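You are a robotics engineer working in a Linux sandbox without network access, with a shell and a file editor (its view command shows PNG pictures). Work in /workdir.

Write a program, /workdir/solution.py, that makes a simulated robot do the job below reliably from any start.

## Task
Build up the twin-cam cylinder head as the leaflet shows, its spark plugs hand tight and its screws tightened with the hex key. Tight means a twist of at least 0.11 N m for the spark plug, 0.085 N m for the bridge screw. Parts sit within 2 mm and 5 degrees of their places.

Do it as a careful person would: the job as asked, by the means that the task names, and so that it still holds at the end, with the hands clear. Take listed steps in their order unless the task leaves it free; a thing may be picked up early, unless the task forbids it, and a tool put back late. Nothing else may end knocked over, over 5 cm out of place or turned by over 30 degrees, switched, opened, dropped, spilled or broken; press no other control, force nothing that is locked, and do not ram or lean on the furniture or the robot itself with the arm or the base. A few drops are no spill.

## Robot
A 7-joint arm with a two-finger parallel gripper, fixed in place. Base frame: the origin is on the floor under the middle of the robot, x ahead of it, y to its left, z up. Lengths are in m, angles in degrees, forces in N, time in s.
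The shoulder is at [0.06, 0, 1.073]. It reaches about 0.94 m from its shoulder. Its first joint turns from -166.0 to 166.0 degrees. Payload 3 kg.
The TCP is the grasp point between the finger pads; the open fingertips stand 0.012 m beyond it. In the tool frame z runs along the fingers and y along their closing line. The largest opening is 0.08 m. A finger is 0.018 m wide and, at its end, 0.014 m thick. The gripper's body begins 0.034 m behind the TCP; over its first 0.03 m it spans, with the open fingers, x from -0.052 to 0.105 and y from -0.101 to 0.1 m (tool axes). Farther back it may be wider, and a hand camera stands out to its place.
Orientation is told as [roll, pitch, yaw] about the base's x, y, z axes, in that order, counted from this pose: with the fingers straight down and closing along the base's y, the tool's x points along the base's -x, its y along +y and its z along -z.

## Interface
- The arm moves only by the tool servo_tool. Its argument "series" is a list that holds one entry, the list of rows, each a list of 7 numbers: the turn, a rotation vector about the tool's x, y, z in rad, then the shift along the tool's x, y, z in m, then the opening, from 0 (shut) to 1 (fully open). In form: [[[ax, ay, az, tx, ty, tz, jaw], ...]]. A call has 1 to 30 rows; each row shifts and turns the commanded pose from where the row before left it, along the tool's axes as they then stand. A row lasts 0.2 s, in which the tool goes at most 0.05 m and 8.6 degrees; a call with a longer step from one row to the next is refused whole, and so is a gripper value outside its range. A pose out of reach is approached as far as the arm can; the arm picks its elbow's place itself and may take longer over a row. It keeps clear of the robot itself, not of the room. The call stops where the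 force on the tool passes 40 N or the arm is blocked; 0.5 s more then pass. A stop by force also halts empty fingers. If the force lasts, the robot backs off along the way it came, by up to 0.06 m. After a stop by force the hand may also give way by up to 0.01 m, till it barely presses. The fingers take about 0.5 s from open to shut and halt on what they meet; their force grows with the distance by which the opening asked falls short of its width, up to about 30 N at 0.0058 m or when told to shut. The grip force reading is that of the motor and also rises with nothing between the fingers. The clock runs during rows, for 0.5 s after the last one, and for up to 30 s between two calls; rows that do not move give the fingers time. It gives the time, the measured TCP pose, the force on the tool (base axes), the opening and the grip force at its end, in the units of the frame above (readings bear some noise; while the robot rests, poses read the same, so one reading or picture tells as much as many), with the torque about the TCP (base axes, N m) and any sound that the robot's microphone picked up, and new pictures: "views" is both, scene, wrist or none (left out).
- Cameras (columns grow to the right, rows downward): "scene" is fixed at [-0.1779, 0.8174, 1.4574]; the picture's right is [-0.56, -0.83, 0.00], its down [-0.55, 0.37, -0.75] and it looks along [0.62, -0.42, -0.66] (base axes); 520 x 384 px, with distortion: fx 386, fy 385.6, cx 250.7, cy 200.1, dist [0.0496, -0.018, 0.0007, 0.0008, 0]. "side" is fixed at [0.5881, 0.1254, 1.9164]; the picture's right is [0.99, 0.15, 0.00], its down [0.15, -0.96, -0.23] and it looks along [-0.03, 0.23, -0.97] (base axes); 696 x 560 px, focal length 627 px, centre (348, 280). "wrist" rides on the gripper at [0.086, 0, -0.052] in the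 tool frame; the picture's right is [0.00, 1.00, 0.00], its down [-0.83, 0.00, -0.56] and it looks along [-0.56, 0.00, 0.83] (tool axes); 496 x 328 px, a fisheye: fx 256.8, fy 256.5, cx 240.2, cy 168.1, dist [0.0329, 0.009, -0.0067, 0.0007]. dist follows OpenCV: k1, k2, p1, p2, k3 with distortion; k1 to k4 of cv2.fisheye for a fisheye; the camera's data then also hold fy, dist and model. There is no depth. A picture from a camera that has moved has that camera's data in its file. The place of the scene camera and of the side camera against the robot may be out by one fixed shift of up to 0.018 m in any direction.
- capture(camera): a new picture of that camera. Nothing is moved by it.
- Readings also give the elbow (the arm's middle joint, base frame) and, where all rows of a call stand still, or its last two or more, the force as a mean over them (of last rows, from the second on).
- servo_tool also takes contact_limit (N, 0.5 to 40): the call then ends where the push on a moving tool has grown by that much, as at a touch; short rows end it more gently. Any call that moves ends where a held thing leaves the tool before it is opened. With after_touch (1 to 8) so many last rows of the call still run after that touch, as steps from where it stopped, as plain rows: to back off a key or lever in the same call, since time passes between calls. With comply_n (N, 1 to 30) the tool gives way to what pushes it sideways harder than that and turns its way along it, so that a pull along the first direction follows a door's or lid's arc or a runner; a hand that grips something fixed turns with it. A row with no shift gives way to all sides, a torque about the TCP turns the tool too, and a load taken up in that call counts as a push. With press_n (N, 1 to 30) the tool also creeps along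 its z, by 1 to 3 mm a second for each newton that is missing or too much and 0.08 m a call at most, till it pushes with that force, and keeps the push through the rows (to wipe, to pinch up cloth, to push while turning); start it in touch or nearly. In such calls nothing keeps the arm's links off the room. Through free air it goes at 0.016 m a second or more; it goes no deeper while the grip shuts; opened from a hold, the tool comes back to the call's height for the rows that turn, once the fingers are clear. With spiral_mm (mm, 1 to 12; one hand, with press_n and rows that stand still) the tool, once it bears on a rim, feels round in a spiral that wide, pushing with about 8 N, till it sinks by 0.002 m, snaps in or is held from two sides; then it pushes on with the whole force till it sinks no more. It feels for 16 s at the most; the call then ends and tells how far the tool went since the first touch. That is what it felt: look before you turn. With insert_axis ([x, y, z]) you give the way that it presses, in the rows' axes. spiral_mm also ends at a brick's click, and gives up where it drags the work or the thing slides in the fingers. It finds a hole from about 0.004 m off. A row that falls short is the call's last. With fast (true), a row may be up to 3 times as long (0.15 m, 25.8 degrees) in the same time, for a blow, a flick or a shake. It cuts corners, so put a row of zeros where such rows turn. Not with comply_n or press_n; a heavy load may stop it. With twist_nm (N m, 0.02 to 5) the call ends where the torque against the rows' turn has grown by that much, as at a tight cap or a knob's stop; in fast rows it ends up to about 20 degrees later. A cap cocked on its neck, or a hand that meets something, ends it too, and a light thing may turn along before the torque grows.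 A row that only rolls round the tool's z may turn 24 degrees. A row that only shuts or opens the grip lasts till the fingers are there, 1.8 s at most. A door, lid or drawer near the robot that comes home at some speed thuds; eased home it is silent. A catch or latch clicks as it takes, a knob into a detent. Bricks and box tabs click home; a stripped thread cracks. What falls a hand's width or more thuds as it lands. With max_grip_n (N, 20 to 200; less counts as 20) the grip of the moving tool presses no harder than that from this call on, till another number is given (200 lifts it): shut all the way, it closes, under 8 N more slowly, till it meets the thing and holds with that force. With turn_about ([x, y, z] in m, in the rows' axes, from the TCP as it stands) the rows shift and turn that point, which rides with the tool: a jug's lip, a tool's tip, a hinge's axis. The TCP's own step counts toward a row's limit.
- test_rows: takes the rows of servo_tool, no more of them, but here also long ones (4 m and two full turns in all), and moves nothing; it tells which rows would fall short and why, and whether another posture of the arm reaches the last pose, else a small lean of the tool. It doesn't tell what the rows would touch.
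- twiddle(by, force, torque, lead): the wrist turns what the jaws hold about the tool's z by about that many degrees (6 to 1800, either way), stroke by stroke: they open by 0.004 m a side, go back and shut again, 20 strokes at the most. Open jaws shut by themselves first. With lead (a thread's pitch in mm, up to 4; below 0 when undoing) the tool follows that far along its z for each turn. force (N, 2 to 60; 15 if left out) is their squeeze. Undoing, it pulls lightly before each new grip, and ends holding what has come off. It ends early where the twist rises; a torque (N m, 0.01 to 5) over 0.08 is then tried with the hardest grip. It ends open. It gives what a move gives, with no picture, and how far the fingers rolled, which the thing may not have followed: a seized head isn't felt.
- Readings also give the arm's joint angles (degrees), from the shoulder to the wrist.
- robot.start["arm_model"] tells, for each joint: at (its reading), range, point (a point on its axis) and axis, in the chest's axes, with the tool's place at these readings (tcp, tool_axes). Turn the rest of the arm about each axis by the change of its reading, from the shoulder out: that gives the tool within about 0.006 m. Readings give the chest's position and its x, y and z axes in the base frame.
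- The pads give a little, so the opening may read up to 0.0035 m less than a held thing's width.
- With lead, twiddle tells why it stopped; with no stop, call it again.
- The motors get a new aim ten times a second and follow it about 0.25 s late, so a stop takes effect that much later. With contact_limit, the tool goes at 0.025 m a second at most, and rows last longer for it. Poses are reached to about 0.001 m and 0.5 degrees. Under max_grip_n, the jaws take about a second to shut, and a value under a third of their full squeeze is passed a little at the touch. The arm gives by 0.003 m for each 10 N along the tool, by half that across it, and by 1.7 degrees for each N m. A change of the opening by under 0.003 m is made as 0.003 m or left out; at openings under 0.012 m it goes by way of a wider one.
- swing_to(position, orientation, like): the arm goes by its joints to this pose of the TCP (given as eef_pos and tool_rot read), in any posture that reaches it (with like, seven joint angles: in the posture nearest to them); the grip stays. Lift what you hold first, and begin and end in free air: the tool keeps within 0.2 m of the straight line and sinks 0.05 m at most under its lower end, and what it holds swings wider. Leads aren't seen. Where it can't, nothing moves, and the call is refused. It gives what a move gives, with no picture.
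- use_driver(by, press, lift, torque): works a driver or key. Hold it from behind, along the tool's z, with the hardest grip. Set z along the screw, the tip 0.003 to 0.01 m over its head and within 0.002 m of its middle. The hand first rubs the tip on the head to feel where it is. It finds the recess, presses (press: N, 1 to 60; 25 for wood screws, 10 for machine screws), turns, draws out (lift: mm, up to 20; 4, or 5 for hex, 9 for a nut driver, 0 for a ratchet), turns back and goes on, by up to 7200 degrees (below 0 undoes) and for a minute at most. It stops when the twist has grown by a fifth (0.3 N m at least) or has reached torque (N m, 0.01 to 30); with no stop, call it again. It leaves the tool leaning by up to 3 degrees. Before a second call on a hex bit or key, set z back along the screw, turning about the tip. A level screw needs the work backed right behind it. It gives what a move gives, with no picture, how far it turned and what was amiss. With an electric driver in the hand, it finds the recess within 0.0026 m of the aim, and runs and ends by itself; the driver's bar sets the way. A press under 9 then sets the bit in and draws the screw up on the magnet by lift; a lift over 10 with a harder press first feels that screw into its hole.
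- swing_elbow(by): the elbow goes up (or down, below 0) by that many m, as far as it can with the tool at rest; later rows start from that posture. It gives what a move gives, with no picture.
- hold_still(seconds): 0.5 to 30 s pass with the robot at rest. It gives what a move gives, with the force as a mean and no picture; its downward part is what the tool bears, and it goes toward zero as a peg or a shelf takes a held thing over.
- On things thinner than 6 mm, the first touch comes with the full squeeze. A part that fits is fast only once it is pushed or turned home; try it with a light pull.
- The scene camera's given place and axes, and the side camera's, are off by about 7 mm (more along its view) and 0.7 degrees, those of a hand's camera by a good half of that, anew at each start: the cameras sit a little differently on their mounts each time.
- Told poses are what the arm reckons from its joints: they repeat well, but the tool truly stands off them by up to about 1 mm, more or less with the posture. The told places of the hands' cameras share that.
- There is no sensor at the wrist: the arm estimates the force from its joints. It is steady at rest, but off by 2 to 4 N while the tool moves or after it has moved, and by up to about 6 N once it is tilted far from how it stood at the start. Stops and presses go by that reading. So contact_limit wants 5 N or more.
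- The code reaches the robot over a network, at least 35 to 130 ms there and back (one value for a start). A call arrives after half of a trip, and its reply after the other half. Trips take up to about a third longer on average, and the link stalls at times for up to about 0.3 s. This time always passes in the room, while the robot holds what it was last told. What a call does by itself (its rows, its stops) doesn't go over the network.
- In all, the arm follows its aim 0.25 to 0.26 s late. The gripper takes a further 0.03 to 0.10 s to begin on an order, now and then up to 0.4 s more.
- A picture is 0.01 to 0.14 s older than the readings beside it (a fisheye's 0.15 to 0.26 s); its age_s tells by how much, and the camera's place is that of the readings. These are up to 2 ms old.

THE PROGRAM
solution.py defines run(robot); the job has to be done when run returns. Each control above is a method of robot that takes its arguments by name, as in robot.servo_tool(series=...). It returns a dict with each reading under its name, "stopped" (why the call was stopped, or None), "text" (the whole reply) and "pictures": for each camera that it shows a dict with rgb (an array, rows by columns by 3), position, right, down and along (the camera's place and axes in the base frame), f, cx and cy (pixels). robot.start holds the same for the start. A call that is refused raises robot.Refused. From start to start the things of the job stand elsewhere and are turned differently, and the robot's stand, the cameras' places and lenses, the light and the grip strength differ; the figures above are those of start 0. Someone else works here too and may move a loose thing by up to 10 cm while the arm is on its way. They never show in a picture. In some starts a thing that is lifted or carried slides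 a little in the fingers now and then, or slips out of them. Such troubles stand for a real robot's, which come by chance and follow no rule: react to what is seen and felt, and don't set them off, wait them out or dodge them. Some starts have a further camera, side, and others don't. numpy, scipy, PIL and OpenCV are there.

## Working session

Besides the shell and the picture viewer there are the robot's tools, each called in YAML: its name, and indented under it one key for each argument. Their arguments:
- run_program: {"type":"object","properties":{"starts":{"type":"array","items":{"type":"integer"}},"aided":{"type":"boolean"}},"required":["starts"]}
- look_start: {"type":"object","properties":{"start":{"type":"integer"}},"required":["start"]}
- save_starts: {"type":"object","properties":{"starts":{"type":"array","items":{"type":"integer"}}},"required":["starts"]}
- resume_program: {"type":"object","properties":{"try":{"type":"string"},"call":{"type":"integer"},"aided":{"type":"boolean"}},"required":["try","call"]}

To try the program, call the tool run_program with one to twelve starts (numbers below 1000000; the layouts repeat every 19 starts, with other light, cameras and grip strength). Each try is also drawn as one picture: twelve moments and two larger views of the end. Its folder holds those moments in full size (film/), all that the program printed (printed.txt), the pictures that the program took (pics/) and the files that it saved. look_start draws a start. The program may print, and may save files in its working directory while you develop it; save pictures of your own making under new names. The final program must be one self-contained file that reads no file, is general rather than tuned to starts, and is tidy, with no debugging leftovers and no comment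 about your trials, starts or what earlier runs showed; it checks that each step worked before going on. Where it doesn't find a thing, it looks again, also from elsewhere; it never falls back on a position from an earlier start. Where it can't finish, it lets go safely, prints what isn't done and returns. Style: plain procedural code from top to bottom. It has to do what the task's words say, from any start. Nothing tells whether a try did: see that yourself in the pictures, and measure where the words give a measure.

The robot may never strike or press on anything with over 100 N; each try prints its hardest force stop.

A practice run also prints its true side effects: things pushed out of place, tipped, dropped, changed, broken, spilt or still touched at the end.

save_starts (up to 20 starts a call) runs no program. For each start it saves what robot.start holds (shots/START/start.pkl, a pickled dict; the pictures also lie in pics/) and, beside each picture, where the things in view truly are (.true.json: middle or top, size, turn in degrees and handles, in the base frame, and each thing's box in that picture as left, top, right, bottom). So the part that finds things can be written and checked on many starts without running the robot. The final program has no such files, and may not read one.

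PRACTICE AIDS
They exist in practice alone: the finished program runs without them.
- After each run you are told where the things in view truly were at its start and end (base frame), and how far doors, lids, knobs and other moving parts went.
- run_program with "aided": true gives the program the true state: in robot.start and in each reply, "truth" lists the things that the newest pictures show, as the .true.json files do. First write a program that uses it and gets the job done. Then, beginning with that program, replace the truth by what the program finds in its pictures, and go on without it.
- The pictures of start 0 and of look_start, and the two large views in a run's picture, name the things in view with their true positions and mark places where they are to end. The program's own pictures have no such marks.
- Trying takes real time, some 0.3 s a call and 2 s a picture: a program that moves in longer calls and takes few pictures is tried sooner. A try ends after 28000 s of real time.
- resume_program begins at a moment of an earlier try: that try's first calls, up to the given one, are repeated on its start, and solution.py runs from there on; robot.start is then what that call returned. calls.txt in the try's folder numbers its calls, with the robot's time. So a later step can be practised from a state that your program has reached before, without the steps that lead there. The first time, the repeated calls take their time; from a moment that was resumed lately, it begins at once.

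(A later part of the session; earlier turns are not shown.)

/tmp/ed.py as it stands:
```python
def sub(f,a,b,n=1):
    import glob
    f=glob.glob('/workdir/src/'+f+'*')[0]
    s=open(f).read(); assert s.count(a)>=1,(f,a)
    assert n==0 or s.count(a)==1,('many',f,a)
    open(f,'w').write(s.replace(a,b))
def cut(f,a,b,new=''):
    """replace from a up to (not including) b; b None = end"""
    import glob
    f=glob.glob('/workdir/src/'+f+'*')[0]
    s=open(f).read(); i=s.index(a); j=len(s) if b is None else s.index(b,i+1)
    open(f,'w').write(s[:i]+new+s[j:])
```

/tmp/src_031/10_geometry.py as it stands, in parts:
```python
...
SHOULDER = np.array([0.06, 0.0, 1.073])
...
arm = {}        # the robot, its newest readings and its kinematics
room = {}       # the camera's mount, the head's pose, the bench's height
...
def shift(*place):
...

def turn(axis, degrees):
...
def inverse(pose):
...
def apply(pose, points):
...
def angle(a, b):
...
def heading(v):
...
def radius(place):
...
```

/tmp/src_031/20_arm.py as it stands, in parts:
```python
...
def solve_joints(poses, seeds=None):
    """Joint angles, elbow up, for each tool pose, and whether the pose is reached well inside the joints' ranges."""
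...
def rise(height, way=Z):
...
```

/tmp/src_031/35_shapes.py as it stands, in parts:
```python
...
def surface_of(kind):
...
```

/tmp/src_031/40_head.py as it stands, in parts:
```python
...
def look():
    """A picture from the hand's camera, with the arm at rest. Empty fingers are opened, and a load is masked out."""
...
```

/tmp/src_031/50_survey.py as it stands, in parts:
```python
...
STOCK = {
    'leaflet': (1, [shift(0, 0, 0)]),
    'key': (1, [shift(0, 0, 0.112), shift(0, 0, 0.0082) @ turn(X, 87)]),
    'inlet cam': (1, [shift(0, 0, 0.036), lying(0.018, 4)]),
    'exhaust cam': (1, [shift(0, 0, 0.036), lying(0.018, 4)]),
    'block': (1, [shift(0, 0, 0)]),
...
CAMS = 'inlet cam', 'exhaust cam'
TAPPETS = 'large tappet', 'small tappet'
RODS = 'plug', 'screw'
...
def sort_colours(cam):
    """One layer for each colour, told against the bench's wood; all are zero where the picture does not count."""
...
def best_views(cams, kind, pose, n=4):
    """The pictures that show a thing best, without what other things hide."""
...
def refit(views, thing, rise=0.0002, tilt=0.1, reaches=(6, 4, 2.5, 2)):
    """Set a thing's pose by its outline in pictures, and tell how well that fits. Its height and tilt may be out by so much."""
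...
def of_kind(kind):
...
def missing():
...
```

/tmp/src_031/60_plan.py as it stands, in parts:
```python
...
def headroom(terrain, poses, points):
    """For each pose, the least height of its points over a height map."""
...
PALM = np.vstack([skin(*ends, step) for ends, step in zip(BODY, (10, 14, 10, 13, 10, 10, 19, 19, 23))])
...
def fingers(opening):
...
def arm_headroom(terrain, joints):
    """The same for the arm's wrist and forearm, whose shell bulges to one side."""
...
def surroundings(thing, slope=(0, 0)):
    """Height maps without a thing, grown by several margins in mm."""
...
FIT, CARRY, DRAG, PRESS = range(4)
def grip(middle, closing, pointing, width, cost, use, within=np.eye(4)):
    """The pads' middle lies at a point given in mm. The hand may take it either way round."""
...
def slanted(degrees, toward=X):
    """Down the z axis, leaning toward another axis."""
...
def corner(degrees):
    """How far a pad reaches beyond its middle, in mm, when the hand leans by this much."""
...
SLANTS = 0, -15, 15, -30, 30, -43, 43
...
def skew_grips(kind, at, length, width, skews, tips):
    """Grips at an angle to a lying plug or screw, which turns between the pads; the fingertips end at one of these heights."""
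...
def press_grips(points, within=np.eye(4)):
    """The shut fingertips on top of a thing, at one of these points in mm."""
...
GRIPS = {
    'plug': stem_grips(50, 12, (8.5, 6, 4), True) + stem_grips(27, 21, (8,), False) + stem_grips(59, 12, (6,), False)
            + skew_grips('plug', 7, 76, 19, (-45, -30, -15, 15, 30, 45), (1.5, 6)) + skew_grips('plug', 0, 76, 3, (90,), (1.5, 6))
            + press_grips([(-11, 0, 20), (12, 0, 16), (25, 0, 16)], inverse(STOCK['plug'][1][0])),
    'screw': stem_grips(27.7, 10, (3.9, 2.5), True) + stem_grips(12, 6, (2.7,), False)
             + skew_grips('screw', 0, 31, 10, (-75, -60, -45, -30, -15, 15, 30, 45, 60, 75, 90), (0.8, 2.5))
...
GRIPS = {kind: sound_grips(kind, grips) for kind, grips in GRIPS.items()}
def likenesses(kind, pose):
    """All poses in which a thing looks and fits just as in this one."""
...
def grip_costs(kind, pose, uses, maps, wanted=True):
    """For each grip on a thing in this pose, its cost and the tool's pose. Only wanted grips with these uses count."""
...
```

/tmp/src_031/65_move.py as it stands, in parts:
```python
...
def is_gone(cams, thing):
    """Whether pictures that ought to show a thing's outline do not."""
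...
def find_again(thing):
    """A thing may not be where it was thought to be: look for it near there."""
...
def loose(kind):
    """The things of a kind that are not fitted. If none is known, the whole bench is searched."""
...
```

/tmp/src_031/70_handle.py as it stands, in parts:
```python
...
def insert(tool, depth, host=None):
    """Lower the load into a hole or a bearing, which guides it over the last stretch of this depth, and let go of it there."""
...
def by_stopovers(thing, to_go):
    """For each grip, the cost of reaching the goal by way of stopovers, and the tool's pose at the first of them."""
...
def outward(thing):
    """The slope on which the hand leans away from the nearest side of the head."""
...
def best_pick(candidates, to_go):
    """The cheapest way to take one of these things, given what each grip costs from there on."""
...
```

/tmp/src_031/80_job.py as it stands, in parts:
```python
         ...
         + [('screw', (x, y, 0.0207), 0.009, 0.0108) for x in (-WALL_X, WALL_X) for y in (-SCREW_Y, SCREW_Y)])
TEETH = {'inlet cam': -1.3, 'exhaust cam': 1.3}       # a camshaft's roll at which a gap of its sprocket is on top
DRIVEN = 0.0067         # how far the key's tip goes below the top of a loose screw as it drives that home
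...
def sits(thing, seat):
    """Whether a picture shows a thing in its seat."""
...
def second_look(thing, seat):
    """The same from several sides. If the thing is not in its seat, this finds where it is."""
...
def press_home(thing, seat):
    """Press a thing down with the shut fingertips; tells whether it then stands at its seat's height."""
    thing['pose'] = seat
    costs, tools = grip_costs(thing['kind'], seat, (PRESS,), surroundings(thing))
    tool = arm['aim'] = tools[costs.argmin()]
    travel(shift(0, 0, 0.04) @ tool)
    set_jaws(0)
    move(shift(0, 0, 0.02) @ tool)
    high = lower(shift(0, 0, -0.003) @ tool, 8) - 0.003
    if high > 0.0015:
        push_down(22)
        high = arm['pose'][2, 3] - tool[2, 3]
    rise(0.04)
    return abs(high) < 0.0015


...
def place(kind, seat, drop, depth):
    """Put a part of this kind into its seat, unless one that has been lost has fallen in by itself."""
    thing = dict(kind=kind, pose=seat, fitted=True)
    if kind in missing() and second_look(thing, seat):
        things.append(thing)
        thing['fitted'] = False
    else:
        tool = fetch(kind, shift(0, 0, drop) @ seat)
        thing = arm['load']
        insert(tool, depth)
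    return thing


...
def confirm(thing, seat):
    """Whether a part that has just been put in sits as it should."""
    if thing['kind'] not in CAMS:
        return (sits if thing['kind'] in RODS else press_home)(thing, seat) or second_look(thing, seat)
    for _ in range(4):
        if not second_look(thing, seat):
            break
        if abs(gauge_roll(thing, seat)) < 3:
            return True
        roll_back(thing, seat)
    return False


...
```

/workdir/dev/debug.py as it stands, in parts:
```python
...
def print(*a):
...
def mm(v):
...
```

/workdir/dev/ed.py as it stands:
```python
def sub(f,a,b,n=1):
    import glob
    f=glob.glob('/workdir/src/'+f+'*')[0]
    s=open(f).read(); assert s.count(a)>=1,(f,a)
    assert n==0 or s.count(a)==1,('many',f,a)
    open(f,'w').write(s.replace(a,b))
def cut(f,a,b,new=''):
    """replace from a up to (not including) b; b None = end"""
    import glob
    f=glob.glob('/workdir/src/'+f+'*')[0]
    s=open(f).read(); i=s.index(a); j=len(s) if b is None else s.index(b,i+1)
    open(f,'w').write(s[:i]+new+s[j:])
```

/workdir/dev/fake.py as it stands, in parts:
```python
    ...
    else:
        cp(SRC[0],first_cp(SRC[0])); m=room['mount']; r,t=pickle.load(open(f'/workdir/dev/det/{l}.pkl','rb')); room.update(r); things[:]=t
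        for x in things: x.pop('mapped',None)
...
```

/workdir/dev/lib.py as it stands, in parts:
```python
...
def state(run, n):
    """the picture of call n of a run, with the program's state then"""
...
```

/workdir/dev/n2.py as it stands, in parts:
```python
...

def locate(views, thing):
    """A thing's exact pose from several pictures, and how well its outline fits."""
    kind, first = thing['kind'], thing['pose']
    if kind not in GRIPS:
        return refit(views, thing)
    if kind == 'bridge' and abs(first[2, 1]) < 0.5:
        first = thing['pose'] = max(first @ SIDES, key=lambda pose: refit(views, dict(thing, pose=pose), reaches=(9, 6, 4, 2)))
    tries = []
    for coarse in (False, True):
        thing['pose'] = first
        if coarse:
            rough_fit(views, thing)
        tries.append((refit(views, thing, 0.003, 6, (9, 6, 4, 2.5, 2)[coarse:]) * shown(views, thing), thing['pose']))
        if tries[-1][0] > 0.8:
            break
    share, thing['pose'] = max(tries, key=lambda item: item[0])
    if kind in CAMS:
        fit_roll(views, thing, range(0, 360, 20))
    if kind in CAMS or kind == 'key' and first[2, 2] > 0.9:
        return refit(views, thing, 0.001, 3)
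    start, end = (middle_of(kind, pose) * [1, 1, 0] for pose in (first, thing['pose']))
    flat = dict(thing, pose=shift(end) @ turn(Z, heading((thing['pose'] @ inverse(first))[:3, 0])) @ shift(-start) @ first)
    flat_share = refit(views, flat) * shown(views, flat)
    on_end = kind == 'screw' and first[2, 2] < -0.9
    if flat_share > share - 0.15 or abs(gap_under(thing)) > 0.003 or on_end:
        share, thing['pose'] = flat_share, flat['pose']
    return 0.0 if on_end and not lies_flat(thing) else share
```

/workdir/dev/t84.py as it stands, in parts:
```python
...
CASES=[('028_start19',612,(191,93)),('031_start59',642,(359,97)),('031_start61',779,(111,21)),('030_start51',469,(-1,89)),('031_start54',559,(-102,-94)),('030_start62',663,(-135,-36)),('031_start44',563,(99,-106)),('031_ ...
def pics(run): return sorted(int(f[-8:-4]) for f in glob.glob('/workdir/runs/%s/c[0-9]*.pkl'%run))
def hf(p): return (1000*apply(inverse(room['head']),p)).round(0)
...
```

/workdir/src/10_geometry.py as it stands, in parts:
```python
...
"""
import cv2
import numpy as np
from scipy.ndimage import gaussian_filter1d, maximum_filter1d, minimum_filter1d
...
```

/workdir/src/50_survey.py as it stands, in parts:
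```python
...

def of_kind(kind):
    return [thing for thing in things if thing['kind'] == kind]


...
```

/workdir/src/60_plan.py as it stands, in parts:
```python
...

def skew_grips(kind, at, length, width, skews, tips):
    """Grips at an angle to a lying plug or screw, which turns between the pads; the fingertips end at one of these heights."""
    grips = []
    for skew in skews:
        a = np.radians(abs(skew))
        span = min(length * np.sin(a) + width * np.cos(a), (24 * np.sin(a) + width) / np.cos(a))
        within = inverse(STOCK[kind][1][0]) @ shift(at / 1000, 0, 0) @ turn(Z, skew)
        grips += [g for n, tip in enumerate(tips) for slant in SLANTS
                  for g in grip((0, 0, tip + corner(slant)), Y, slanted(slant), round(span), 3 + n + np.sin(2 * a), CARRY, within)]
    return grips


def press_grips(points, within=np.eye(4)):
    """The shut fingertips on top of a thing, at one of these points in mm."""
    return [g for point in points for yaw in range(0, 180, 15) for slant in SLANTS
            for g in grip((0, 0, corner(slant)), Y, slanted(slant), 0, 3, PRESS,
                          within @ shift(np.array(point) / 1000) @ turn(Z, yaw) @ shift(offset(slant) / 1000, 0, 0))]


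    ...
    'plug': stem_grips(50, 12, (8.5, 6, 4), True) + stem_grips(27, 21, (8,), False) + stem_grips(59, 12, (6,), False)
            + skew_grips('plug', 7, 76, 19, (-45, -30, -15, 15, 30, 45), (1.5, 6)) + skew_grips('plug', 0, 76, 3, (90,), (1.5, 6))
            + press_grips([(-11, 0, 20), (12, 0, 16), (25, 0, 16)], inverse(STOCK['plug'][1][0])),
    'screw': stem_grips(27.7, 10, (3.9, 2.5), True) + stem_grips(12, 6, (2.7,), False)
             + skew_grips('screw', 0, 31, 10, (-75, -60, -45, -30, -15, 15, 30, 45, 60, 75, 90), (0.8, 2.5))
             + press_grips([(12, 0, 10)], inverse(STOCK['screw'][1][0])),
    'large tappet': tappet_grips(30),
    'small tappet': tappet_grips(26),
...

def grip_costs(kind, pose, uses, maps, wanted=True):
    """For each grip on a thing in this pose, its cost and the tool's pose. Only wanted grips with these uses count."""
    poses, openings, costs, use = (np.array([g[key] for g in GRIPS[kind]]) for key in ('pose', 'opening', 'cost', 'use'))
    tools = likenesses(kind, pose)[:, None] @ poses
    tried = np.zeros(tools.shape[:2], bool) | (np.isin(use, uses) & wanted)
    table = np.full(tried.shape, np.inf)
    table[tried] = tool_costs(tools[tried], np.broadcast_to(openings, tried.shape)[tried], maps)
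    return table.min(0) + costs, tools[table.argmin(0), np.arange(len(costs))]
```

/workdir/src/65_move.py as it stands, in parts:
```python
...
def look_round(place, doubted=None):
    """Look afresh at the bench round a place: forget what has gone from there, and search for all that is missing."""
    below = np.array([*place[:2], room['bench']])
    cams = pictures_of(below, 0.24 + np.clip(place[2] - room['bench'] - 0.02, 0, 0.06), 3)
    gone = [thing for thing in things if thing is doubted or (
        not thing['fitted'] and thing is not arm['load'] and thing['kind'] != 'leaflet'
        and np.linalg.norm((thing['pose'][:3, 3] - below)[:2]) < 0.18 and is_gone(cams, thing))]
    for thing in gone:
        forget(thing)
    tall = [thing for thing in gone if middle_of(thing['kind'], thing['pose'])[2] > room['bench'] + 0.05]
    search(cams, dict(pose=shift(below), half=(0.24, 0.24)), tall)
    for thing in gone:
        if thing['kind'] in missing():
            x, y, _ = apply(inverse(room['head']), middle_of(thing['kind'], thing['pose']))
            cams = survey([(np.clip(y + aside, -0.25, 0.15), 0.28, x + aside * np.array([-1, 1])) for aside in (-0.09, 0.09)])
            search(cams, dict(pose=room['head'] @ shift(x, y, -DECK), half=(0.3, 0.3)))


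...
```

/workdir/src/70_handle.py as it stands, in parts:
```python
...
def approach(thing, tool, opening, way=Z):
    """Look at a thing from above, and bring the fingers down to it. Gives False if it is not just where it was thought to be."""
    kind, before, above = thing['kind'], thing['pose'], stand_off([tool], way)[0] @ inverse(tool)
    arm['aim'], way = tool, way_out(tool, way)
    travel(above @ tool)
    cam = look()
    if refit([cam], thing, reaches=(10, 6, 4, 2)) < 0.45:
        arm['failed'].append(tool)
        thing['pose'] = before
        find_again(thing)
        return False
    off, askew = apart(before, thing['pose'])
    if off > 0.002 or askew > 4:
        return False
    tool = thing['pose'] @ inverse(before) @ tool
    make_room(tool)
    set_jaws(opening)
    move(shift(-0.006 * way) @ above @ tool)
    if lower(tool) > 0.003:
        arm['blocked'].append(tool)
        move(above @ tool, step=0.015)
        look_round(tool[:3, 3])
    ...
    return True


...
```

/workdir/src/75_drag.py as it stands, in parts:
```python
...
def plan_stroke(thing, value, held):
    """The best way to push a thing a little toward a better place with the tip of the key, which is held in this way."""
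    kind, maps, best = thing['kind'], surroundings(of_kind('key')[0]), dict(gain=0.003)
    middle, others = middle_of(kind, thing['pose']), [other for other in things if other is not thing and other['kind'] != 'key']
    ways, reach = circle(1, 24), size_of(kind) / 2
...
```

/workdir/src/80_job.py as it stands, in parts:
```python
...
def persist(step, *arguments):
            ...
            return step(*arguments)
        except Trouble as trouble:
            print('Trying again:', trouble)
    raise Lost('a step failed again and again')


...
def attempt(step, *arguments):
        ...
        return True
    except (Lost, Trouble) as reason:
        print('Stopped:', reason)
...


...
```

```bash
cd /workdir/dev; cat > /tmp/e.py <<'EOF'
import sys; sys.path.insert(0,'/workdir/dev')
from ed import *
# 5 new locate
new=open('/workdir/dev/n2.py').read().rstrip('\n')+'\n\n\n'
cut('50','def locate(','def of_kind(',new)
# 3
sub('80',"TEETH = {'inlet cam': -1.3,","TEETH = {'inlet cam': 2.0,")
# 1
sub('80','''    """Press a thing down with the shut fingertips; tells whether it then stands at its seat's height."""''',
 '''    """Press a thing down with the shut fingertips; tells how far over its seat it then stands, or below zero if nothing is felt."""''')
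sub('80','''    rise(0.04)
    return abs(high) < 0.0015
''','''    rise(0.04)
    return high
''')
sub('80','''    if kind in missing() and second_look(thing, seat):
''','''    if kind in missing() and second_look(thing, seat) and (kind not in TAPPETS or press_home(thing, seat) > -0.0015):
''')
sub('80','''    if thing['kind'] not in CAMS:
        return (sits if thing['kind'] in RODS else press_home)(thing, seat) or second_look(thing, seat)
''','''    if thing['kind'] in RODS:
        return sits(thing, seat) or second_look(thing, seat)
    if thing['kind'] not in CAMS:
        high = press_home(thing, seat)
        if high < -0.0015:
            find_again(thing)
            return False
        return high < 0.0015 or second_look(thing, seat)
''')
# 2
sub('70','''    cam = look()
    if refit([cam], thing, reaches=(10, 6, 4, 2)) < 0.45:
''','''    if not thing['fitted'] and refit([look()], thing, reaches=(10, 6, 4, 2)) < 0.45:
''')
sub('65','''    gone = [thing for thing in things if thing is doubted or (
        not thing['fitted'] and thing is not arm['load'] and thing['kind'] != 'leaflet'
        and np.linalg.norm((thing['pose'][:3, 3] - below)[:2]) < 0.18 and is_gone(cams, thing))]
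''','''    gone = [thing for thing in things if not thing['fitted'] and thing is not arm['load'] and (thing is doubted or (
        thing['kind'] != 'leaflet' and np.linalg.norm((thing['pose'][:3, 3] - below)[:2]) < 0.18 and is_gone(cams, thing)))]
''')
# 4
sub('75',"surroundings(of_kind('key')[0])","surroundings(loose('key')[0])")
EOF
python3 /tmp/e.py; grep -n "arm\['load'\]" ../src/80_job.py | head -20; sed -n 1,60p lib.py
```

```text
20:    thing = arm['load']
23:        thing['pose'], arm['load'] = shift(0, 0, room['bench'] - middle_of(thing['kind'], pose)[2]) @ pose, None
111:        thing = arm['load']
211:    return any(key is not arm['load'] and np.linalg.norm(key['pose'][:3, 3] - apply(stand['pose'], HOSTS['stand'][0][0])) < 0.008
254:    if arm['load'] and not has_slipped():
286:    if not attempt(persist, wind_up) and arm['load']:
import glob, pickle, sys
import numpy as np
np.set_printoptions(suppress=True, linewidth=170)
for _f in sorted(glob.glob('/workdir/src/[0-9]*.py')):
    exec(compile(open(_f).read(), _f, 'exec'))

def load_old(f):
    c = pickle.load(open(f, 'rb')); cam = camera(c)
    cam.update(told=cam['pose'], opening=0.08, reading=frame(c['R'], c['tcp']))
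    return cam

def draw(cam, items, scale=3, crop=None):
    im = cv2.resize(np.clip(cam['rgb'], 0, 255).astype(np.uint8)[:, :, ::-1], None, fx=scale, fy=scale, interpolation=cv2.INTER_CUBIC)
    allp = []
    for pts, col in items:
        px = project(cam, pts); allp.append(px)
        for p in px:
            cv2.circle(im, tuple(np.round((p + 0.5) * scale - 0.5).astype(int)), 0 if scale < 3 else 1, col, -1)
    if crop:
        m = np.vstack(allp); c = ((m.min(0) + m.max(0)) / 2 * scale).astype(int)
        im = np.pad(im, ((crop[1], crop[1]), (crop[0], crop[0]), (0, 0)))
        c = np.clip(c, 0, [496 * scale, 328 * scale]).astype(int)
        im = im[c[1] + crop[1] // 2:c[1] + crop[1] // 2 + crop[1], c[0] + crop[0] // 2:c[0] + crop[0] // 2 + crop[0]]
    return np.ascontiguousarray(im[::-1, ::-1])

def sheet(ims, cols, out='/tmp/a.png'):
    H = max(i.shape[0] for i in ims); W = max(i.shape[1] for i in ims)
    o = np.zeros((H * ((len(ims) + cols - 1) // cols), W * cols, 3), np.uint8)
    for k, i in enumerate(ims):
        o[(k // cols) * H:(k // cols) * H + i.shape[0], (k % cols) * W:(k % cols) * W + i.shape[1]] = i
    cv2.imwrite(out, o)

def label(im, s):
    cv2.putText(im, s, (3, 13), cv2.FONT_HERSHEY_SIMPLEX, 0.45, (0, 255, 255), 1); return im

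def load(f):
    c = pickle.load(open(f, 'rb')); c['rgb'] = c['rgb'].astype(np.float32)
    return mount_camera(c)

def overlay(cam, shape, pose, scale=3, crop=None, col=(0, 255, 0)):
    m = outline_of(shape, apply(inverse(pose), cam['pose'][:3, 3]))
    return draw(cam, [(apply(pose, m[:, :3]), col)], scale, crop)

def fit_dims(cams, build, dims, pose, axes_free=(1,1,1,1,1,1), n=4, reach=(4,3,2,2)):
    """optimise pose + dims; build(dims)->shape"""
    dims = np.array(dims, float)
    for rc in reach:
        shape = build(dims); seen = []
        for cam in cams:
            eye = apply(inverse(pose), cam['pose'][:3, 3])
            m = outline_of(shape, eye)
            px, ac, _, f = find_edges(cam, m, pose, rc)
            E = np.vstack([p['edges'] for p in shape])
            # derivative of mark position wrt dims through nearest point on the perturbed outline
            D = []
            for k in range(len(dims)):
                d2 = dims.copy(); d2[k] += 0.3
                m2 = outline_of(build(d2), eye)
                dist = np.linalg.norm(m[:, None, :3] - m2[None, :, :3], axis=2) + 0.01 * (1 - np.abs(m[:, 3:6] @ m2[:, 3:6].T))
                j = dist.argmin(1); v = m2[j, :3] - m[:, :3]; v -= m[:, 3:6] * (v * m[:, 3:6]).sum(1, keepdims=True)
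```

```bash
cd /workdir/dev; export OMP_NUM_THREADS=1 OPENBLAS_NUM_THREADS=1; cat t89.py; sed -n 60,140p lib.py; python3 t84.py
```

```text
from t86 import *
c=load_case('/tmp/cases/031_start54_0680.pkl')
p=c['poses'][0][1]; v=best_views(c['cams'],'key',p); t=dict(kind='key',pose=p)
print(hf(p[:3,3])); lib.rough_fit(v,t); print(hf(t['pose'][:3,3]))
ims=[]
for r in ((6,4,2.5,2),):
    print(refit(v,t,0.003,6,r),hf(t['pose'][:3,3]),t['pose'][:3,2].round(2))
t['pose']=shift(apply(room['head'],(0.4005,0.0356,0.0311)))@frame(p[:3,:3])
print(refit(v,t,0.003,6,(4,2.5,2)),hf(t['pose'][:3,3]),t['pose'][:3,2].round(2))
for cam in v:
    m=outline_among(t,t['pose'])(apply(inverse(t['pose']),cam['pose'][:3,3])); px,ac,sh,f=find_edges(cam,m,t['pose'],2)
    print(len(m),sh.sum(),f.sum())
    ims.append(draw(dict(cam,rgb=cam['rgb']*(0.6+0.6*cam['clear'][...,None])),[(apply(t['pose'],m[f,:3]),(0,255,0)),(apply(t['pose'],m[~f,:3]),(255,0,255))],3,(540,540)))
sheet(ims,3)
                j = dist.argmin(1); v = m2[j, :3] - m[:, :3]; v -= m[:, 3:6] * (v * m[:, 3:6]).sum(1, keepdims=True)
                v[np.linalg.norm(v, axis=1) > 0.0007] = 0
                D.append(v / 0.3)
            seen.append((cam, m[f, :3], px[f], ac[f], np.array(D)[:, f] if len(dims) else np.zeros((0, f.sum(), 3))))
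        fr = np.array(axes_free, float)
        def res(x):
            P = pose @ nudge(x[:6] * fr)
            return np.concatenate([((project(c, apply(P, p + np.einsum('k,kni->ni', x[6:] * 1000, D))) - q) * a).sum(1) for c, p, q, a, D in seen] + [x * 30])
        r = least_squares(res, np.zeros(6 + len(dims)), loss='soft_l1', f_scale=0.5, x_scale=0.001)
        pose = pose @ nudge(r.x[:6] * fr); dims += r.x[6:] * 1000
    return pose, dims, np.median(np.abs(r.fun))

def state(run, n):
    """the picture of call n of a run, with the program's state then"""
    d = glob.glob('/workdir/runs/%s*' % run)[0] if run[-1] != '/' else '/workdir/runs/' + run[:-1]
    cam, (a, r, t), truth = pickle.load(open(d + '/c%04d.pkl' % n, 'rb'))
    arm.update(a); arm.setdefault('blocked',[]); room.clear(); room.update(r); things[:] = t
    f = sorted(glob.glob(d + '/pics/*_wrist.png'), key=lambda s: int(s.split('/')[-1].split('_')[0]))
    cs = sorted(glob.glob(d + '/c[0-9]*.pkl')); f = [f[cs.index(d + '/c%04d.pkl' % n) - len(cs)]]
    cam['rgb'] = cv2.imread(f[0])[:, :, ::-1].astype(np.float32); cam['truth'] = truth
    return mount_camera(cam)
028_start19 606 [191.  93. -79.] [ 0.28 -0.95  0.1 ]
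031_start59 636 [359.  97. -79.] [-0.88 -0.46  0.1 ]
031_start61 774 [111.  21. -76.] [ 0.76 -0.65 -0.  ]
030_start51 464 [ -1.  89. -76.] [-0.41  0.91 -0.01]
031_start54 553 [-102.  -94.  -72.] [ 0.72 -0.68 -0.13]
030_start62 658 [-135.  -36.  -79.] [-0.67  0.73  0.1 ]
031_start44 557 [  99. -106.  -79.] [-0.85 -0.51  0.1 ]
031_start84 586 [ 157. -153.  -79.] [-0.08  0.99  0.08]
```

View /tmp/a.png

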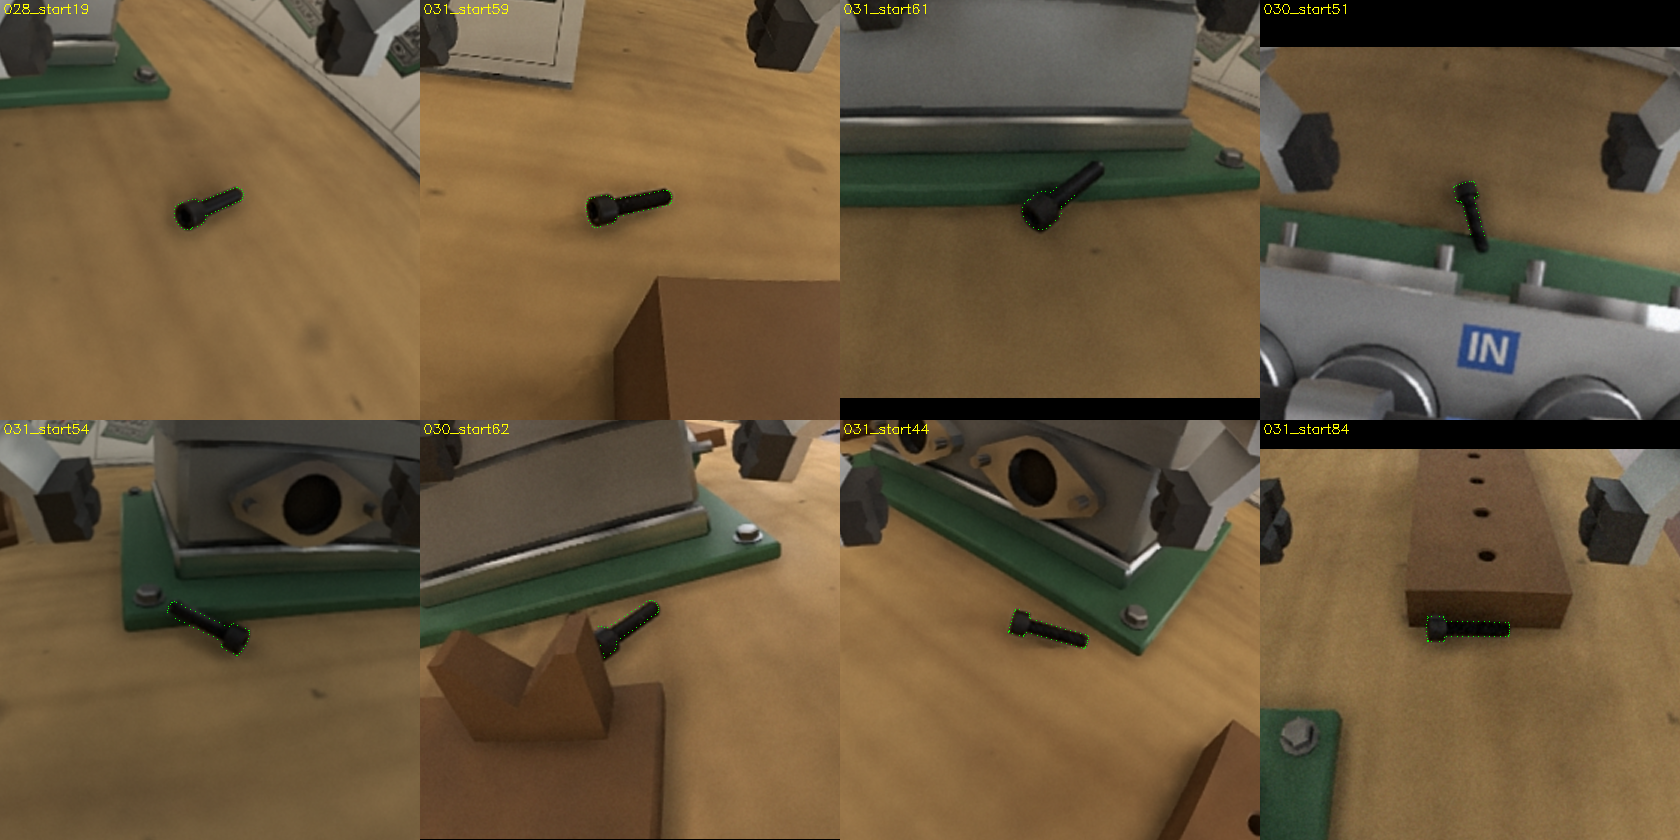

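```bash
cd /workdir/dev; export OMP_NUM_THREADS=1 OPENBLAS_NUM_THREADS=1; cat > t90.py <<'EOF'
from t84 import *
import lib,time
def skew2(kind, ats, asides, skews, tips):
    rest, grips = STOCK[kind][1][0], []
    for at in ats:
      for skew in skews:
        within = shift(at / 1000, 0, 0) @ turn(Z, skew)
        points = 1000 * apply(inverse(within) @ rest, surface_of(kind))
        for aside in asides:
            between = points[abs(points[:, 0] - aside) < 12, 1]
            for n,tip in enumerate(tips):
              for slant in SLANTS:
                gs = grip((aside, (between.min()+between.max())/2, tip + corner(slant)), Y, slanted(slant), np.ceil(np.ptp(between)), 3+n+abs(np.sin(2*np.radians(skew))), CARRY, inverse(rest)@within)
                p = 1000*apply(inverse(gs[0]['pose']), (0,0,0.0155+at/1000)) - [0,0,3]
                if max(abs(p[0]),abs(p[2]))<7.6:
                    for g in gs: g['tag']=(at,skew,aside,tip,slant)
                    grips+=gs
    return grips
def getcase(run,n,xy):
    ps=[k for k in pics(run) if k<n]; cams=[state(run+'/',m) for m in ps[-4:]]
    t=min(of_kind('screw'),key=lambda t:np.linalg.norm(hf(t['pose'][:3,3])[:2]-xy))
    arm.update(failed=[],blocked=[],load=None)
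    return t,cams
if __name__=='__main__':
  base=[g for g in GRIPS['screw'] if g['use']!=PRESS]
  new=skew2('screw',(0,12),(0,-5.5,5.5),range(-75,91,15),(0.8,2.5)); print(len(base),len(new))
  for run,n,xy in CASES:
    t,cams=getcase(run,n,xy)
    print(run,hf(t['pose'][:3,3]),(room['head'][:3,:3].T@t['pose'][:3,2]).round(2))
    if abs(t['pose'][2,3]-room['bench'])>0.005:
        for c in cams: sort_colours(c)
        v=best_views(cams,'screw',t['pose']); print('  relocate',len(v),round(locate(v,t),2),hf(t['pose'][:3,3]),(room['head'][:3,:3].T@t['pose'][:3,2]).round(2))
    for name,gs in (('base',base),('new',new)):
      GRIPS['screw']=gs
      for slope in ((0,0),outward(t)):
        t0=time.time(); c,tools=grip_costs('screw',t['pose'],(FIT,CARRY),surroundings(t,slope))
        print('  ',name,slope,np.isfinite(c).sum(),[(round(c[i],1),gs[i].get('tag',i)) for i in np.argsort(c)[:4] if np.isfinite(c[i])],'%.1fs'%(time.time()-t0))
EOF
python3 t90.py
```

```text
356 768
028_start19 [191.  93. -79.] [ 0.28 -0.95  0.1 ]
   base (0, 0) 0 [] 0.6s
   base (np.float64(0.8), 0) 0 [] 0.6s
   new (0, 0) 2 [(np.float64(5.6), (12, 15, 0, 0.8, -30)), (np.float64(6.3), (12, 15, 0, 0.8, -30))] 0.3s
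   new (np.float64(0.8), 0) 3 [(np.float64(5.7), (12, 15, 0, 0.8, -30)), (np.float64(6.4), (12, 15, 0, 0.8, -30)), (np.float64(7.3), (12, 0, 0, 0.8, -30))] 0.3s
031_start59 [359.  97. -79.] [-0.88 -0.46  0.1 ]
   base (0, 0) 0 [] 0.5s
   base (np.float64(0.8), 0) 0 [] 0.6s
   new (0, 0) 21 [(np.float64(5.7), (12, 30, 0, 0.8, -15)), (np.float64(5.7), (12, 45, 5.5, 0.8, -15)), (np.float64(5.7), (12, 30, 0, 0.8, -15)), (np.float64(6.0), (12, 15, 0, 0.8, -15))] 0.3s
   new (np.float64(0.8), 0) 21 [(np.float64(5.7), (12, 45, 5.5, 0.8, -15)), (np.float64(6.1), (12, 30, 0, 0.8, -15)), (np.float64(6.1), (12, 30, 0, 0.8, -15)), (np.float64(6.2), (12, 30, 5.5, 0.8, -15))] 0.3s
031_start61 [111.  21. -76.] [ 0.76 -0.65 -0.  ]
  relocate 2 0.81 [115.  24. -71.] [ 0.62 -0.76 -0.2 ]
   base (0, 0) 0 [] 0.5s
   base (np.float64(0.8), 0) 0 [] 0.5s
   new (0, 0) 0 [] 0.1s
   new (np.float64(0.8), 0) 0 [] 0.1s
030_start51 [ -1.  89. -76.] [-0.41  0.91 -0.01]
  relocate 2 0.96 [ -1.  89. -72.] [-0.41  0.9  -0.13]
   base (0, 0) 0 [] 0.4s
   base (0, np.float64(0.8)) 0 [] 0.5s
   new (0, 0) 0 [] 0.1s
   new (0, np.float64(0.8)) 0 [] 0.1s
031_start54 [-102.  -94.  -72.] [ 0.72 -0.68 -0.13]
  relocate 1 0.59 [-103.  -95.  -72.] [ 0.75 -0.64 -0.13]
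   base (0, 0) 0 [] 0.5s
   base (0, np.float64(-0.8)) 0 [] 0.6s
   new (0, 0) 0 [] 0.1s
   new (0, np.float64(-0.8)) 0 [] 0.1s
030_start62 [-135.  -36.  -79.] [-0.67  0.73  0.1 ]
   base (0, 0) 0 [] 0.4s
   base (np.float64(-0.8), 0) 0 [] 0.5s
   new (0, 0) 1 [(np.float64(10.3), (12, 45, 5.5, 0.8, -15))] 0.1s
   new (np.float64(-0.8), 0) 0 [] 0.1s
031_start44 [  99. -106.  -79.] [-0.85 -0.51  0.1 ]
   base (0, 0) 0 [] 0.4s
   base (0, np.float64(-0.8)) 0 [] 0.5s
   new (0, 0) 3 [(np.float64(6.3), (12, 60, 5.5, 0.8, -15)), (np.float64(6.4), (12, 45, 5.5, 0.8, -15)), (np.float64(6.9), (12, 45, 0, 0.8, -15))] 0.1s
   new (0, np.float64(-0.8)) 3 [(np.float64(6.4), (12, 60, 5.5, 0.8, -15)), (np.float64(6.4), (12, 45, 5.5, 0.8, -15)), (np.float64(6.9), (12, 45, 0, 0.8, -15))] 0.1s
031_start84 [ 157. -153.  -79.] [-0.08  0.99  0.08]
   base (0, 0) 0 [] 0.4s
   base (0, np.float64(-0.8)) 0 [] 0.5s
   new (0, 0) 0 [] 0.1s
   new (0, np.float64(-0.8)) 0 [] 0.1s
```

```bash
cd /workdir/dev; export OMP_NUM_THREADS=1 OPENBLAS_NUM_THREADS=1; cat > t91.py <<'EOF'
from t90 import *
def flat(pose):
    head=shift(apply(pose,0.0277*Z))
    return head@turn(pose[:3,1],84-angle(pose[:3,2],Z))@inverse(head)@pose
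new=skew2('screw',(0,12),(0,-4,4,-7,7),range(-80,91,10),(0.8,2.5)); print(len(new))
GRIPS['screw']=gs=new
for run,n,xy in CASES:
    t,cams=getcase(run,n,xy)
    if abs(t['pose'][2,3]-room['bench'])>0.005 and '54' not in run:
        for c in cams: sort_colours(c)
        v=best_views(cams,'screw',t['pose']); locate(v,t)
    p=flat(t['pose']); print(run,hf(t['pose'][:3,3]),'head',hf(apply(p,0.0277*Z)),round(1000*(apply(p,0.0277*Z)[2]-room['bench']),1),(room['head'][:3,:3].T@p[:3,2]).round(2))
    for slope in ((0,0),outward(t)):
        c,tools=grip_costs('screw',p,(FIT,CARRY),surroundings(t,slope))
        print('  ',np.isfinite(c).sum(),*['%.1f%s'%(c[i],gs[i].get('tag',i)) for i in np.argsort(c)[:6] if np.isfinite(c[i])])
    if '84' in run:
        b=of_kind('block')[0]; print(1000*apply(inverse(b['pose']),apply(t['pose'],[(0,0,0),(0,0,0.03)])))
EOF
python3 t91.py
```

```text
1512
028_start19 [191.  93. -79.] head [199.  67. -77.] 5.4 [ 0.28 -0.95  0.1 ]
   4 7.2(12, 10, 0, 0.8, -30) 7.2(12, 10, -4, 0.8, -30) 8.6(12, 10, 0, 0.8, -30) 8.8(12, 10, -4, 0.8, -30)
   5 6.6(12, 10, 0, 0.8, -30) 7.2(12, 10, -4, 0.8, -30) 7.3(12, 0, 0, 0.8, -30) 8.0(12, 10, 0, 0.8, -30) 8.7(12, 10, -4, 0.8, -30)
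031_start59 [359.  97. -79.] head [335.  84. -77.] 5.5 [-0.88 -0.46  0.1 ]
   34 5.7(12, 40, 4, 0.8, -15) 5.7(12, 30, 0, 0.8, -15) 5.7(12, 30, 0, 0.8, -15) 5.8(12, 20, 4, 0.8, -15) 5.8(12, 20, 4, 0.8, -15) 6.0(12, 20, 0, 0.8, -15)
   34 5.8(12, 40, 4, 0.8, -15) 6.1(12, 30, 0, 0.8, -15) 6.1(12, 30, 0, 0.8, -15) 6.2(12, 40, 0, 0.8, -15) 6.3(12, 30, 4, 0.8, -15) 6.3(12, 30, 4, 0.8, -15)
031_start61 [115.  24. -71.] head [132.   3. -77.] 4.9 [ 0.63 -0.77  0.1 ]
   0
   0
030_start51 [ -1.  89. -72.] head [-13. 114. -76.] 5.9 [-0.41  0.91  0.1 ]
   0
   0
031_start54 [-102.  -94.  -72.] head [ -82. -113.  -76.] 6.0 [ 0.73 -0.68  0.1 ]
   3 6.2(12, -50, 4, 0.8, -15) 6.7(12, -40, 4, 0.8, -15) 10.6(12, -30, 0, 0.8, -30)
   1 6.7(12, -50, 4, 0.8, -15)
030_start62 [-135.  -36.  -79.] head [-154.  -16.  -76.] 5.7 [-0.67  0.73  0.1 ]
   3 8.2(12, 40, 0, 0.8, -15) 8.7(12, 40, 4, 0.8, -15) 10.2(12, 50, 4, 0.8, -15)
   0
031_start44 [  99. -106.  -79.] head [  75. -120.  -76.] 5.6 [-0.85 -0.51  0.1 ]
   6 6.3(12, 40, 4, 0.8, -15) 6.4(12, 60, 4, 0.8, -15) 6.4(12, 50, 0, 0.8, -15) 6.5(12, 50, 4, 0.8, -15) 6.9(12, 50, -4, 0.8, -15) 7.9(12, 50, -4, 2.5, -15)
   3 6.4(12, 60, 4, 0.8, -15) 6.4(12, 50, 0, 0.8, -15) 6.5(12, 50, 4, 0.8, -15)
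031_start84 [ 157. -153.  -79.] head [ 155. -126.  -77.] 4.9 [-0.08  0.99  0.1 ]
   2 6.3(12, 80, 7, 2.5, 0) 6.3(12, 80, 7, 2.5, 0)
   0
[[-117.4804147    -8.53157055    2.70270428]
 [-119.77765748   21.27430032    5.21919737]]
```

```bash
cd /workdir/dev; export OMP_NUM_THREADS=1 OPENBLAS_NUM_THREADS=1; cat > t92.py <<'EOF'
from t90 import *
import t90
def flat(pose):
    head=shift(apply(pose,0.0277*Z))
    return head@turn(pose[:3,1],84-angle(pose[:3,2],Z))@inverse(head)@pose
t90.SLANTS=tuple(range(-55,56,5))
gs=skew2('screw',(12,),(0,-4,4,-7,7),range(-80,91,10),(0.8,)); print(len(gs))
for run,n,xy in CASES[2:4]:
    t,cams=getcase(run,n,xy)
    for c in cams: sort_colours(c)
    v=best_views(cams,'screw',t['pose']); locate(v,t)
    p=flat(t['pose']); print(run,'robot at',hf(SHOULDER), radius(p[:3,3]))
    for slope in ((0,0),outward(t)):
        maps=surroundings(t,slope)
        tools=np.array([p@g['pose'] for g in gs])
        f=np.array([headroom(maps[1],tl[None],fingers(g['opening']))[0] for tl,g in zip(tools,gs)]); pa=headroom(maps[4],tools,PALM)
        ok=(f>0.0004); ok2=ok&(pa>0.002); j,r=solve_joints(tools[ok2]) if ok2.any() else (None,np.zeros(0,bool))
        print(slope,ok.sum(),ok2.sum(),r.sum(),[gs[i]['tag'] for i in np.flatnonzero(ok2)[r]][:12], (1000*arm_headroom(maps[8],j)[r]).round()[:12] if r.any() else '')
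        print('   best palm',[(gs[i]['tag'],round(pa[i]*1000)) for i in np.flatnonzero(ok)[np.argsort(-pa[ok])][:4]])
EOF
python3 t92.py
```

```text
1836
031_start61 robot at [-258. -518.  251.] 0.6577947783747776
(0, 0) 0 0 0 [] 
   best palm []
(np.float64(0.8), 0) 0 0 0 [] 
   best palm []
030_start51 robot at [ -61. -517.  251.] 0.6084802067354279
(0, 0) 318 2 2 [(12, -30, 0, 0.8, -35), (12, -20, 0, 0.8, -35)] [92. 86.]
   best palm [((12, -20, 0, 0.8, -35), 23), ((12, -30, 0, 0.8, -35), 21), ((12, -10, 0, 0.8, -35), -6), ((12, -20, 0, 0.8, -40), -7)]
(0, np.float64(0.8)) 288 0 0 [] 
   best palm [((12, -30, -4, 0.8, -30), -11), ((12, -20, -4, 0.8, -30), -12), ((12, -30, 0, 0.8, -25), -16), ((12, -20, 7, 0.8, 5), -17)]
```

```bash
cd /workdir/dev; export OMP_NUM_THREADS=1 OPENBLAS_NUM_THREADS=1; sed -i 's/    return head@turn(pose\[:3,1\],84-angle(pose\[:3,2\],Z))@inverse(head)@pose/    return shift(*head[:2,3],room["bench"])@turn(Z,heading(pose[:3,2]))@shift(-0.012,0,0)@STOCK["screw"][1][0]/' t92.py t91.py; python3 t92.py; python3 t91.py
```

```text
1836
031_start61 robot at [-258. -518.  251.] 0.6577578137661062
(0, 0) 116 2 2 [(12, 50, 0, 0.8, -45), (12, 50, 0, 0.8, -30)] [110.  83.]
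   best palm [((12, 50, 0, 0.8, -45), 11), ((12, 50, 0, 0.8, -30), 10), ((12, 50, 0, 0.8, -35), 1), ((12, 50, 0, 0.8, -50), -2)]
(np.float64(0.8), 0) 100 0 0 [] 
   best palm [((12, 50, 0, 0.8, -45), 1), ((12, 50, 7, 0.8, -10), -7), ((12, 50, 0, 0.8, -40), -7), ((12, 40, 7, 0.8, -10), -11)]
030_start51 robot at [ -61. -517.  251.] 0.6085954423230169
(0, 0) 326 2 2 [(12, -30, 0, 0.8, -35), (12, -20, 0, 0.8, -35)] [92. 86.]
   best palm [((12, -20, 0, 0.8, -35), 23), ((12, -30, 0, 0.8, -35), 21), ((12, -10, 0, 0.8, -35), -6), ((12, -20, 0, 0.8, -40), -7)]
(0, np.float64(0.8)) 288 0 0 [] 
   best palm [((12, -20, -4, 0.8, -30), -12), ((12, -30, 0, 0.8, -25), -15), ((12, -30, 7, 0.8, 5), -17), ((12, -20, 7, 0.8, 5), -17)]
1512
028_start19 [191.  93. -79.] head [199.  67. -76.] 5.6 [ 0.28 -0.95  0.1 ]
   4 7.2(12, 10, 0, 0.8, -30) 7.2(12, 10, -4, 0.8, -30) 8.5(12, 10, 0, 0.8, -30) 8.7(12, 10, -4, 0.8, -30)
   5 6.9(12, 10, 0, 0.8, -30) 7.2(12, 10, -4, 0.8, -30) 7.3(12, 0, 0, 0.8, -30) 8.2(12, 10, 0, 0.8, -30) 8.7(12, 10, -4, 0.8, -30)
031_start59 [359.  97. -79.] head [335.  84. -76.] 5.6 [-0.88 -0.46  0.1 ]
   36 5.6(12, 30, 0, 0.8, -15) 5.7(12, 40, 4, 0.8, -15) 5.7(12, 30, 0, 0.8, -15) 5.8(12, 20, 4, 0.8, -15) 5.8(12, 20, 4, 0.8, -15) 5.9(12, 20, 0, 0.8, -15)
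   36 5.8(12, 40, 4, 0.8, -15) 6.1(12, 30, 0, 0.8, -15) 6.1(12, 30, 0, 0.8, -15) 6.1(12, 40, 0, 0.8, -15) 6.3(12, 30, 4, 0.8, -15) 6.3(12, 30, 4, 0.8, -15)
031_start61 [115.  24. -71.] head [133.   3. -76.] 5.6 [ 0.63 -0.77  0.1 ]
   2 6.7(12, 50, 0, 0.8, -30) 9.4(12, 60, 0, 2.5, -43)
   0
030_start51 [ -1.  89. -72.] head [-13. 114. -76.] 5.6 [-0.41  0.91  0.1 ]
   0
   0
031_start54 [-102.  -94.  -72.] head [ -82. -113.  -76.] 5.6 [ 0.73 -0.68  0.1 ]
   3 6.2(12, -50, 4, 0.8, -15) 6.7(12, -40, 4, 0.8, -15) 10.6(12, -30, 0, 0.8, -30)
   1 6.2(12, -50, 4, 0.8, -15)
030_start62 [-135.  -36.  -79.] head [-154.  -15.  -76.] 5.6 [-0.67  0.73  0.1 ]
   3 8.2(12, 40, 0, 0.8, -15) 8.7(12, 40, 4, 0.8, -15) 10.2(12, 50, 4, 0.8, -15)
   0
031_start44 [  99. -106.  -79.] head [  75. -120.  -76.] 5.6 [-0.85 -0.51  0.1 ]
   6 6.3(12, 40, 4, 0.8, -15) 6.4(12, 60, 4, 0.8, -15) 6.4(12, 50, 0, 0.8, -15) 6.5(12, 50, 4, 0.8, -15) 6.9(12, 50, -4, 0.8, -15) 7.9(12, 50, -4, 2.5, -15)
   3 6.4(12, 60, 4, 0.8, -15) 6.4(12, 50, 0, 0.8, -15) 6.5(12, 50, 4, 0.8, -15)
031_start84 [ 157. -153.  -79.] head [ 155. -126.  -76.] 5.6 [-0.08  0.99  0.1 ]
   6 5.3(12, 80, 7, 0.8, 0) 5.3(12, 80, 7, 0.8, 0) 6.3(12, 80, 7, 2.5, 0) 6.3(12, 80, 7, 2.5, 0) 7.1(12, 90, 4, 0.8, 30) 7.1(12, 90, 4, 0.8, 30)
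   2 7.1(12, 90, 4, 0.8, 30) 7.1(12, 90, 4, 0.8, 30)
[[-117.4804147    -8.53157055    2.70270428]
 [-119.77765748   21.27430032    5.21919737]]
```

```bash
cd /workdir/dev; export OMP_NUM_THREADS=1 OPENBLAS_NUM_THREADS=1; cat > /tmp/e.py <<'EOF'
import sys; sys.path.insert(0,'/workdir/dev')
from ed import *
cut('60','def skew_grips(','def press_grips(','''def skew_grips(kind, at, skews, tips, asides=(0,), slants=SLANTS):
    """Grips at an angle to a lying plug or screw, which turns between the pads.

    They take it so far from its middle, the pads stand aside by so much, and the fingertips end at these heights, all in mm.
    """
    rest, grips = STOCK[kind][1][0], []
    for skew, aside in product(skews, asides):
        within = inverse(rest) @ shift(at / 1000, 0, 0) @ turn(Z, skew)
        points = 1000 * apply(inverse(within), surface_of(kind))
        between = points[abs(points[:, 0] - aside) < 12, 1]
        cost = 3 + abs(np.sin(np.radians(2 * skew))) + abs(aside) / 4
        for (n, tip), slant in product(enumerate(tips), slants):
            middle = np.array([aside, (between.min() + between.max()) / 2, tip + corner(slant)])
            if np.abs(apply(turn(Y, slant), middle - 1000 * rest[2, 3] * Z)[::2]).max() < 7.6:
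                grips += grip(middle, Y, slanted(slant), np.ceil(np.ptp(between)), cost + n, CARRY, within)
    return grips


''')
sub('10',"import cv2\n","from itertools import product\n\nimport cv2\n")
sub('60',"skew_grips('plug', 7, 76, 19, (-45, -30, -15, 15, 30, 45), (1.5, 6)) + skew_grips('plug', 0, 76, 3, (90,), (1.5, 6))","skew_grips('plug', 7, (-45, -30, -15, 15, 30, 45, 90), (1.5, 6))")
sub('60','''             + skew_grips('screw', 0, 31, 10, (-75, -60, -45, -30, -15, 15, 30, 45, 60, 75, 90), (0.8, 2.5))
             + press_grips([(12, 0, 10)], inverse(STOCK['screw'][1][0])),
''','''             + skew_grips('screw', 0, range(-75, 91, 15), (0.8, 2.5))
             + skew_grips('screw', 12, range(-80, 91, 10), (0.8,), (0, -4, 4, -7, 7), SLANTS + (-36, 36)),
''')
sub('60','''def grip_costs(kind''','''def levelled(kind, pose):
    """A screw whose head lies on the bench is taken as if it lay flat, even where its tip rests on something."""
    head = apply(pose, 0.0277 * Z)
    if kind != 'screw' or abs(pose[2, 2]) > 0.5 or head[2] > room['bench'] + 0.008:
        return pose
    return shift(*head[:2], room['bench']) @ turn(Z, heading(pose[:3, 2])) @ shift(-0.0121, 0, 0) @ STOCK[kind][1][0]


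def grip_costs(kind''')
sub('60',"tools = likenesses(kind, pose)[:, None] @ poses","tools = likenesses(kind, levelled(kind, pose))[:, None] @ poses")
sub('80',"""        except Trouble as trouble:
            print('Trying again:', trouble)""","""        except (Trouble, ValueError, IndexError) as trouble:       # the latter two come of pictures that show nothing to go by
            print('Trying again:', trouble)""")
sub('80',"except (Lost, Trouble) as reason:","except Exception as reason:")
EOF
python3 /tmp/e.py; cat > t93.py <<'EOF'
from t90 import *
print({k:len(v) for k,v in GRIPS.items()})
gs=GRIPS['screw']
for run,n,xy in CASES:
    t,cams=getcase(run,n,xy)
    if abs(t['pose'][2,3]-room['bench'])>0.005 and '54' not in run:
        for c in cams: sort_colours(c)
        v=best_views(cams,'screw',t['pose']); locate(v,t)
    t0=time.time()
    to_go,_=grip_costs('screw',room['head']@shift(0.088,0.064,0.03),(FIT,),surroundings(None))
    via,stops=by_stopovers(t,to_go); t1=time.time()
    p=best_pick([t],via)
    print(run,round(p['cost']-to_go.min(),1),p.get('number'),np.isfinite(p['cost']) and (gs[p['number']]['width'],p['way'].round(1),(room['head'][:3,:3].T@p['tool'][:3,2]).round(2)),'%.0fs'%(t1-t0))
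EOF
python3 t93.py
```

```text
{'plug': 780, 'screw': 252, 'large tappet': 52, 'small tappet': 52, 'inlet cam': 1794, 'exhaust cam': 1794, 'bridge': 2402, 'key': 580}
028_start19 inf None False 5s
031_start59 inf None False 5s
031_start61 inf None False 4s
030_start51 inf None False 4s
031_start54 inf None False 5s
030_start62 inf None False 4s
031_start44 inf None False 5s
031_start84 18.6 240 (np.float64(0.032), array([0., 0., 1.]), array([-0., -0., -1.])) 5s
```

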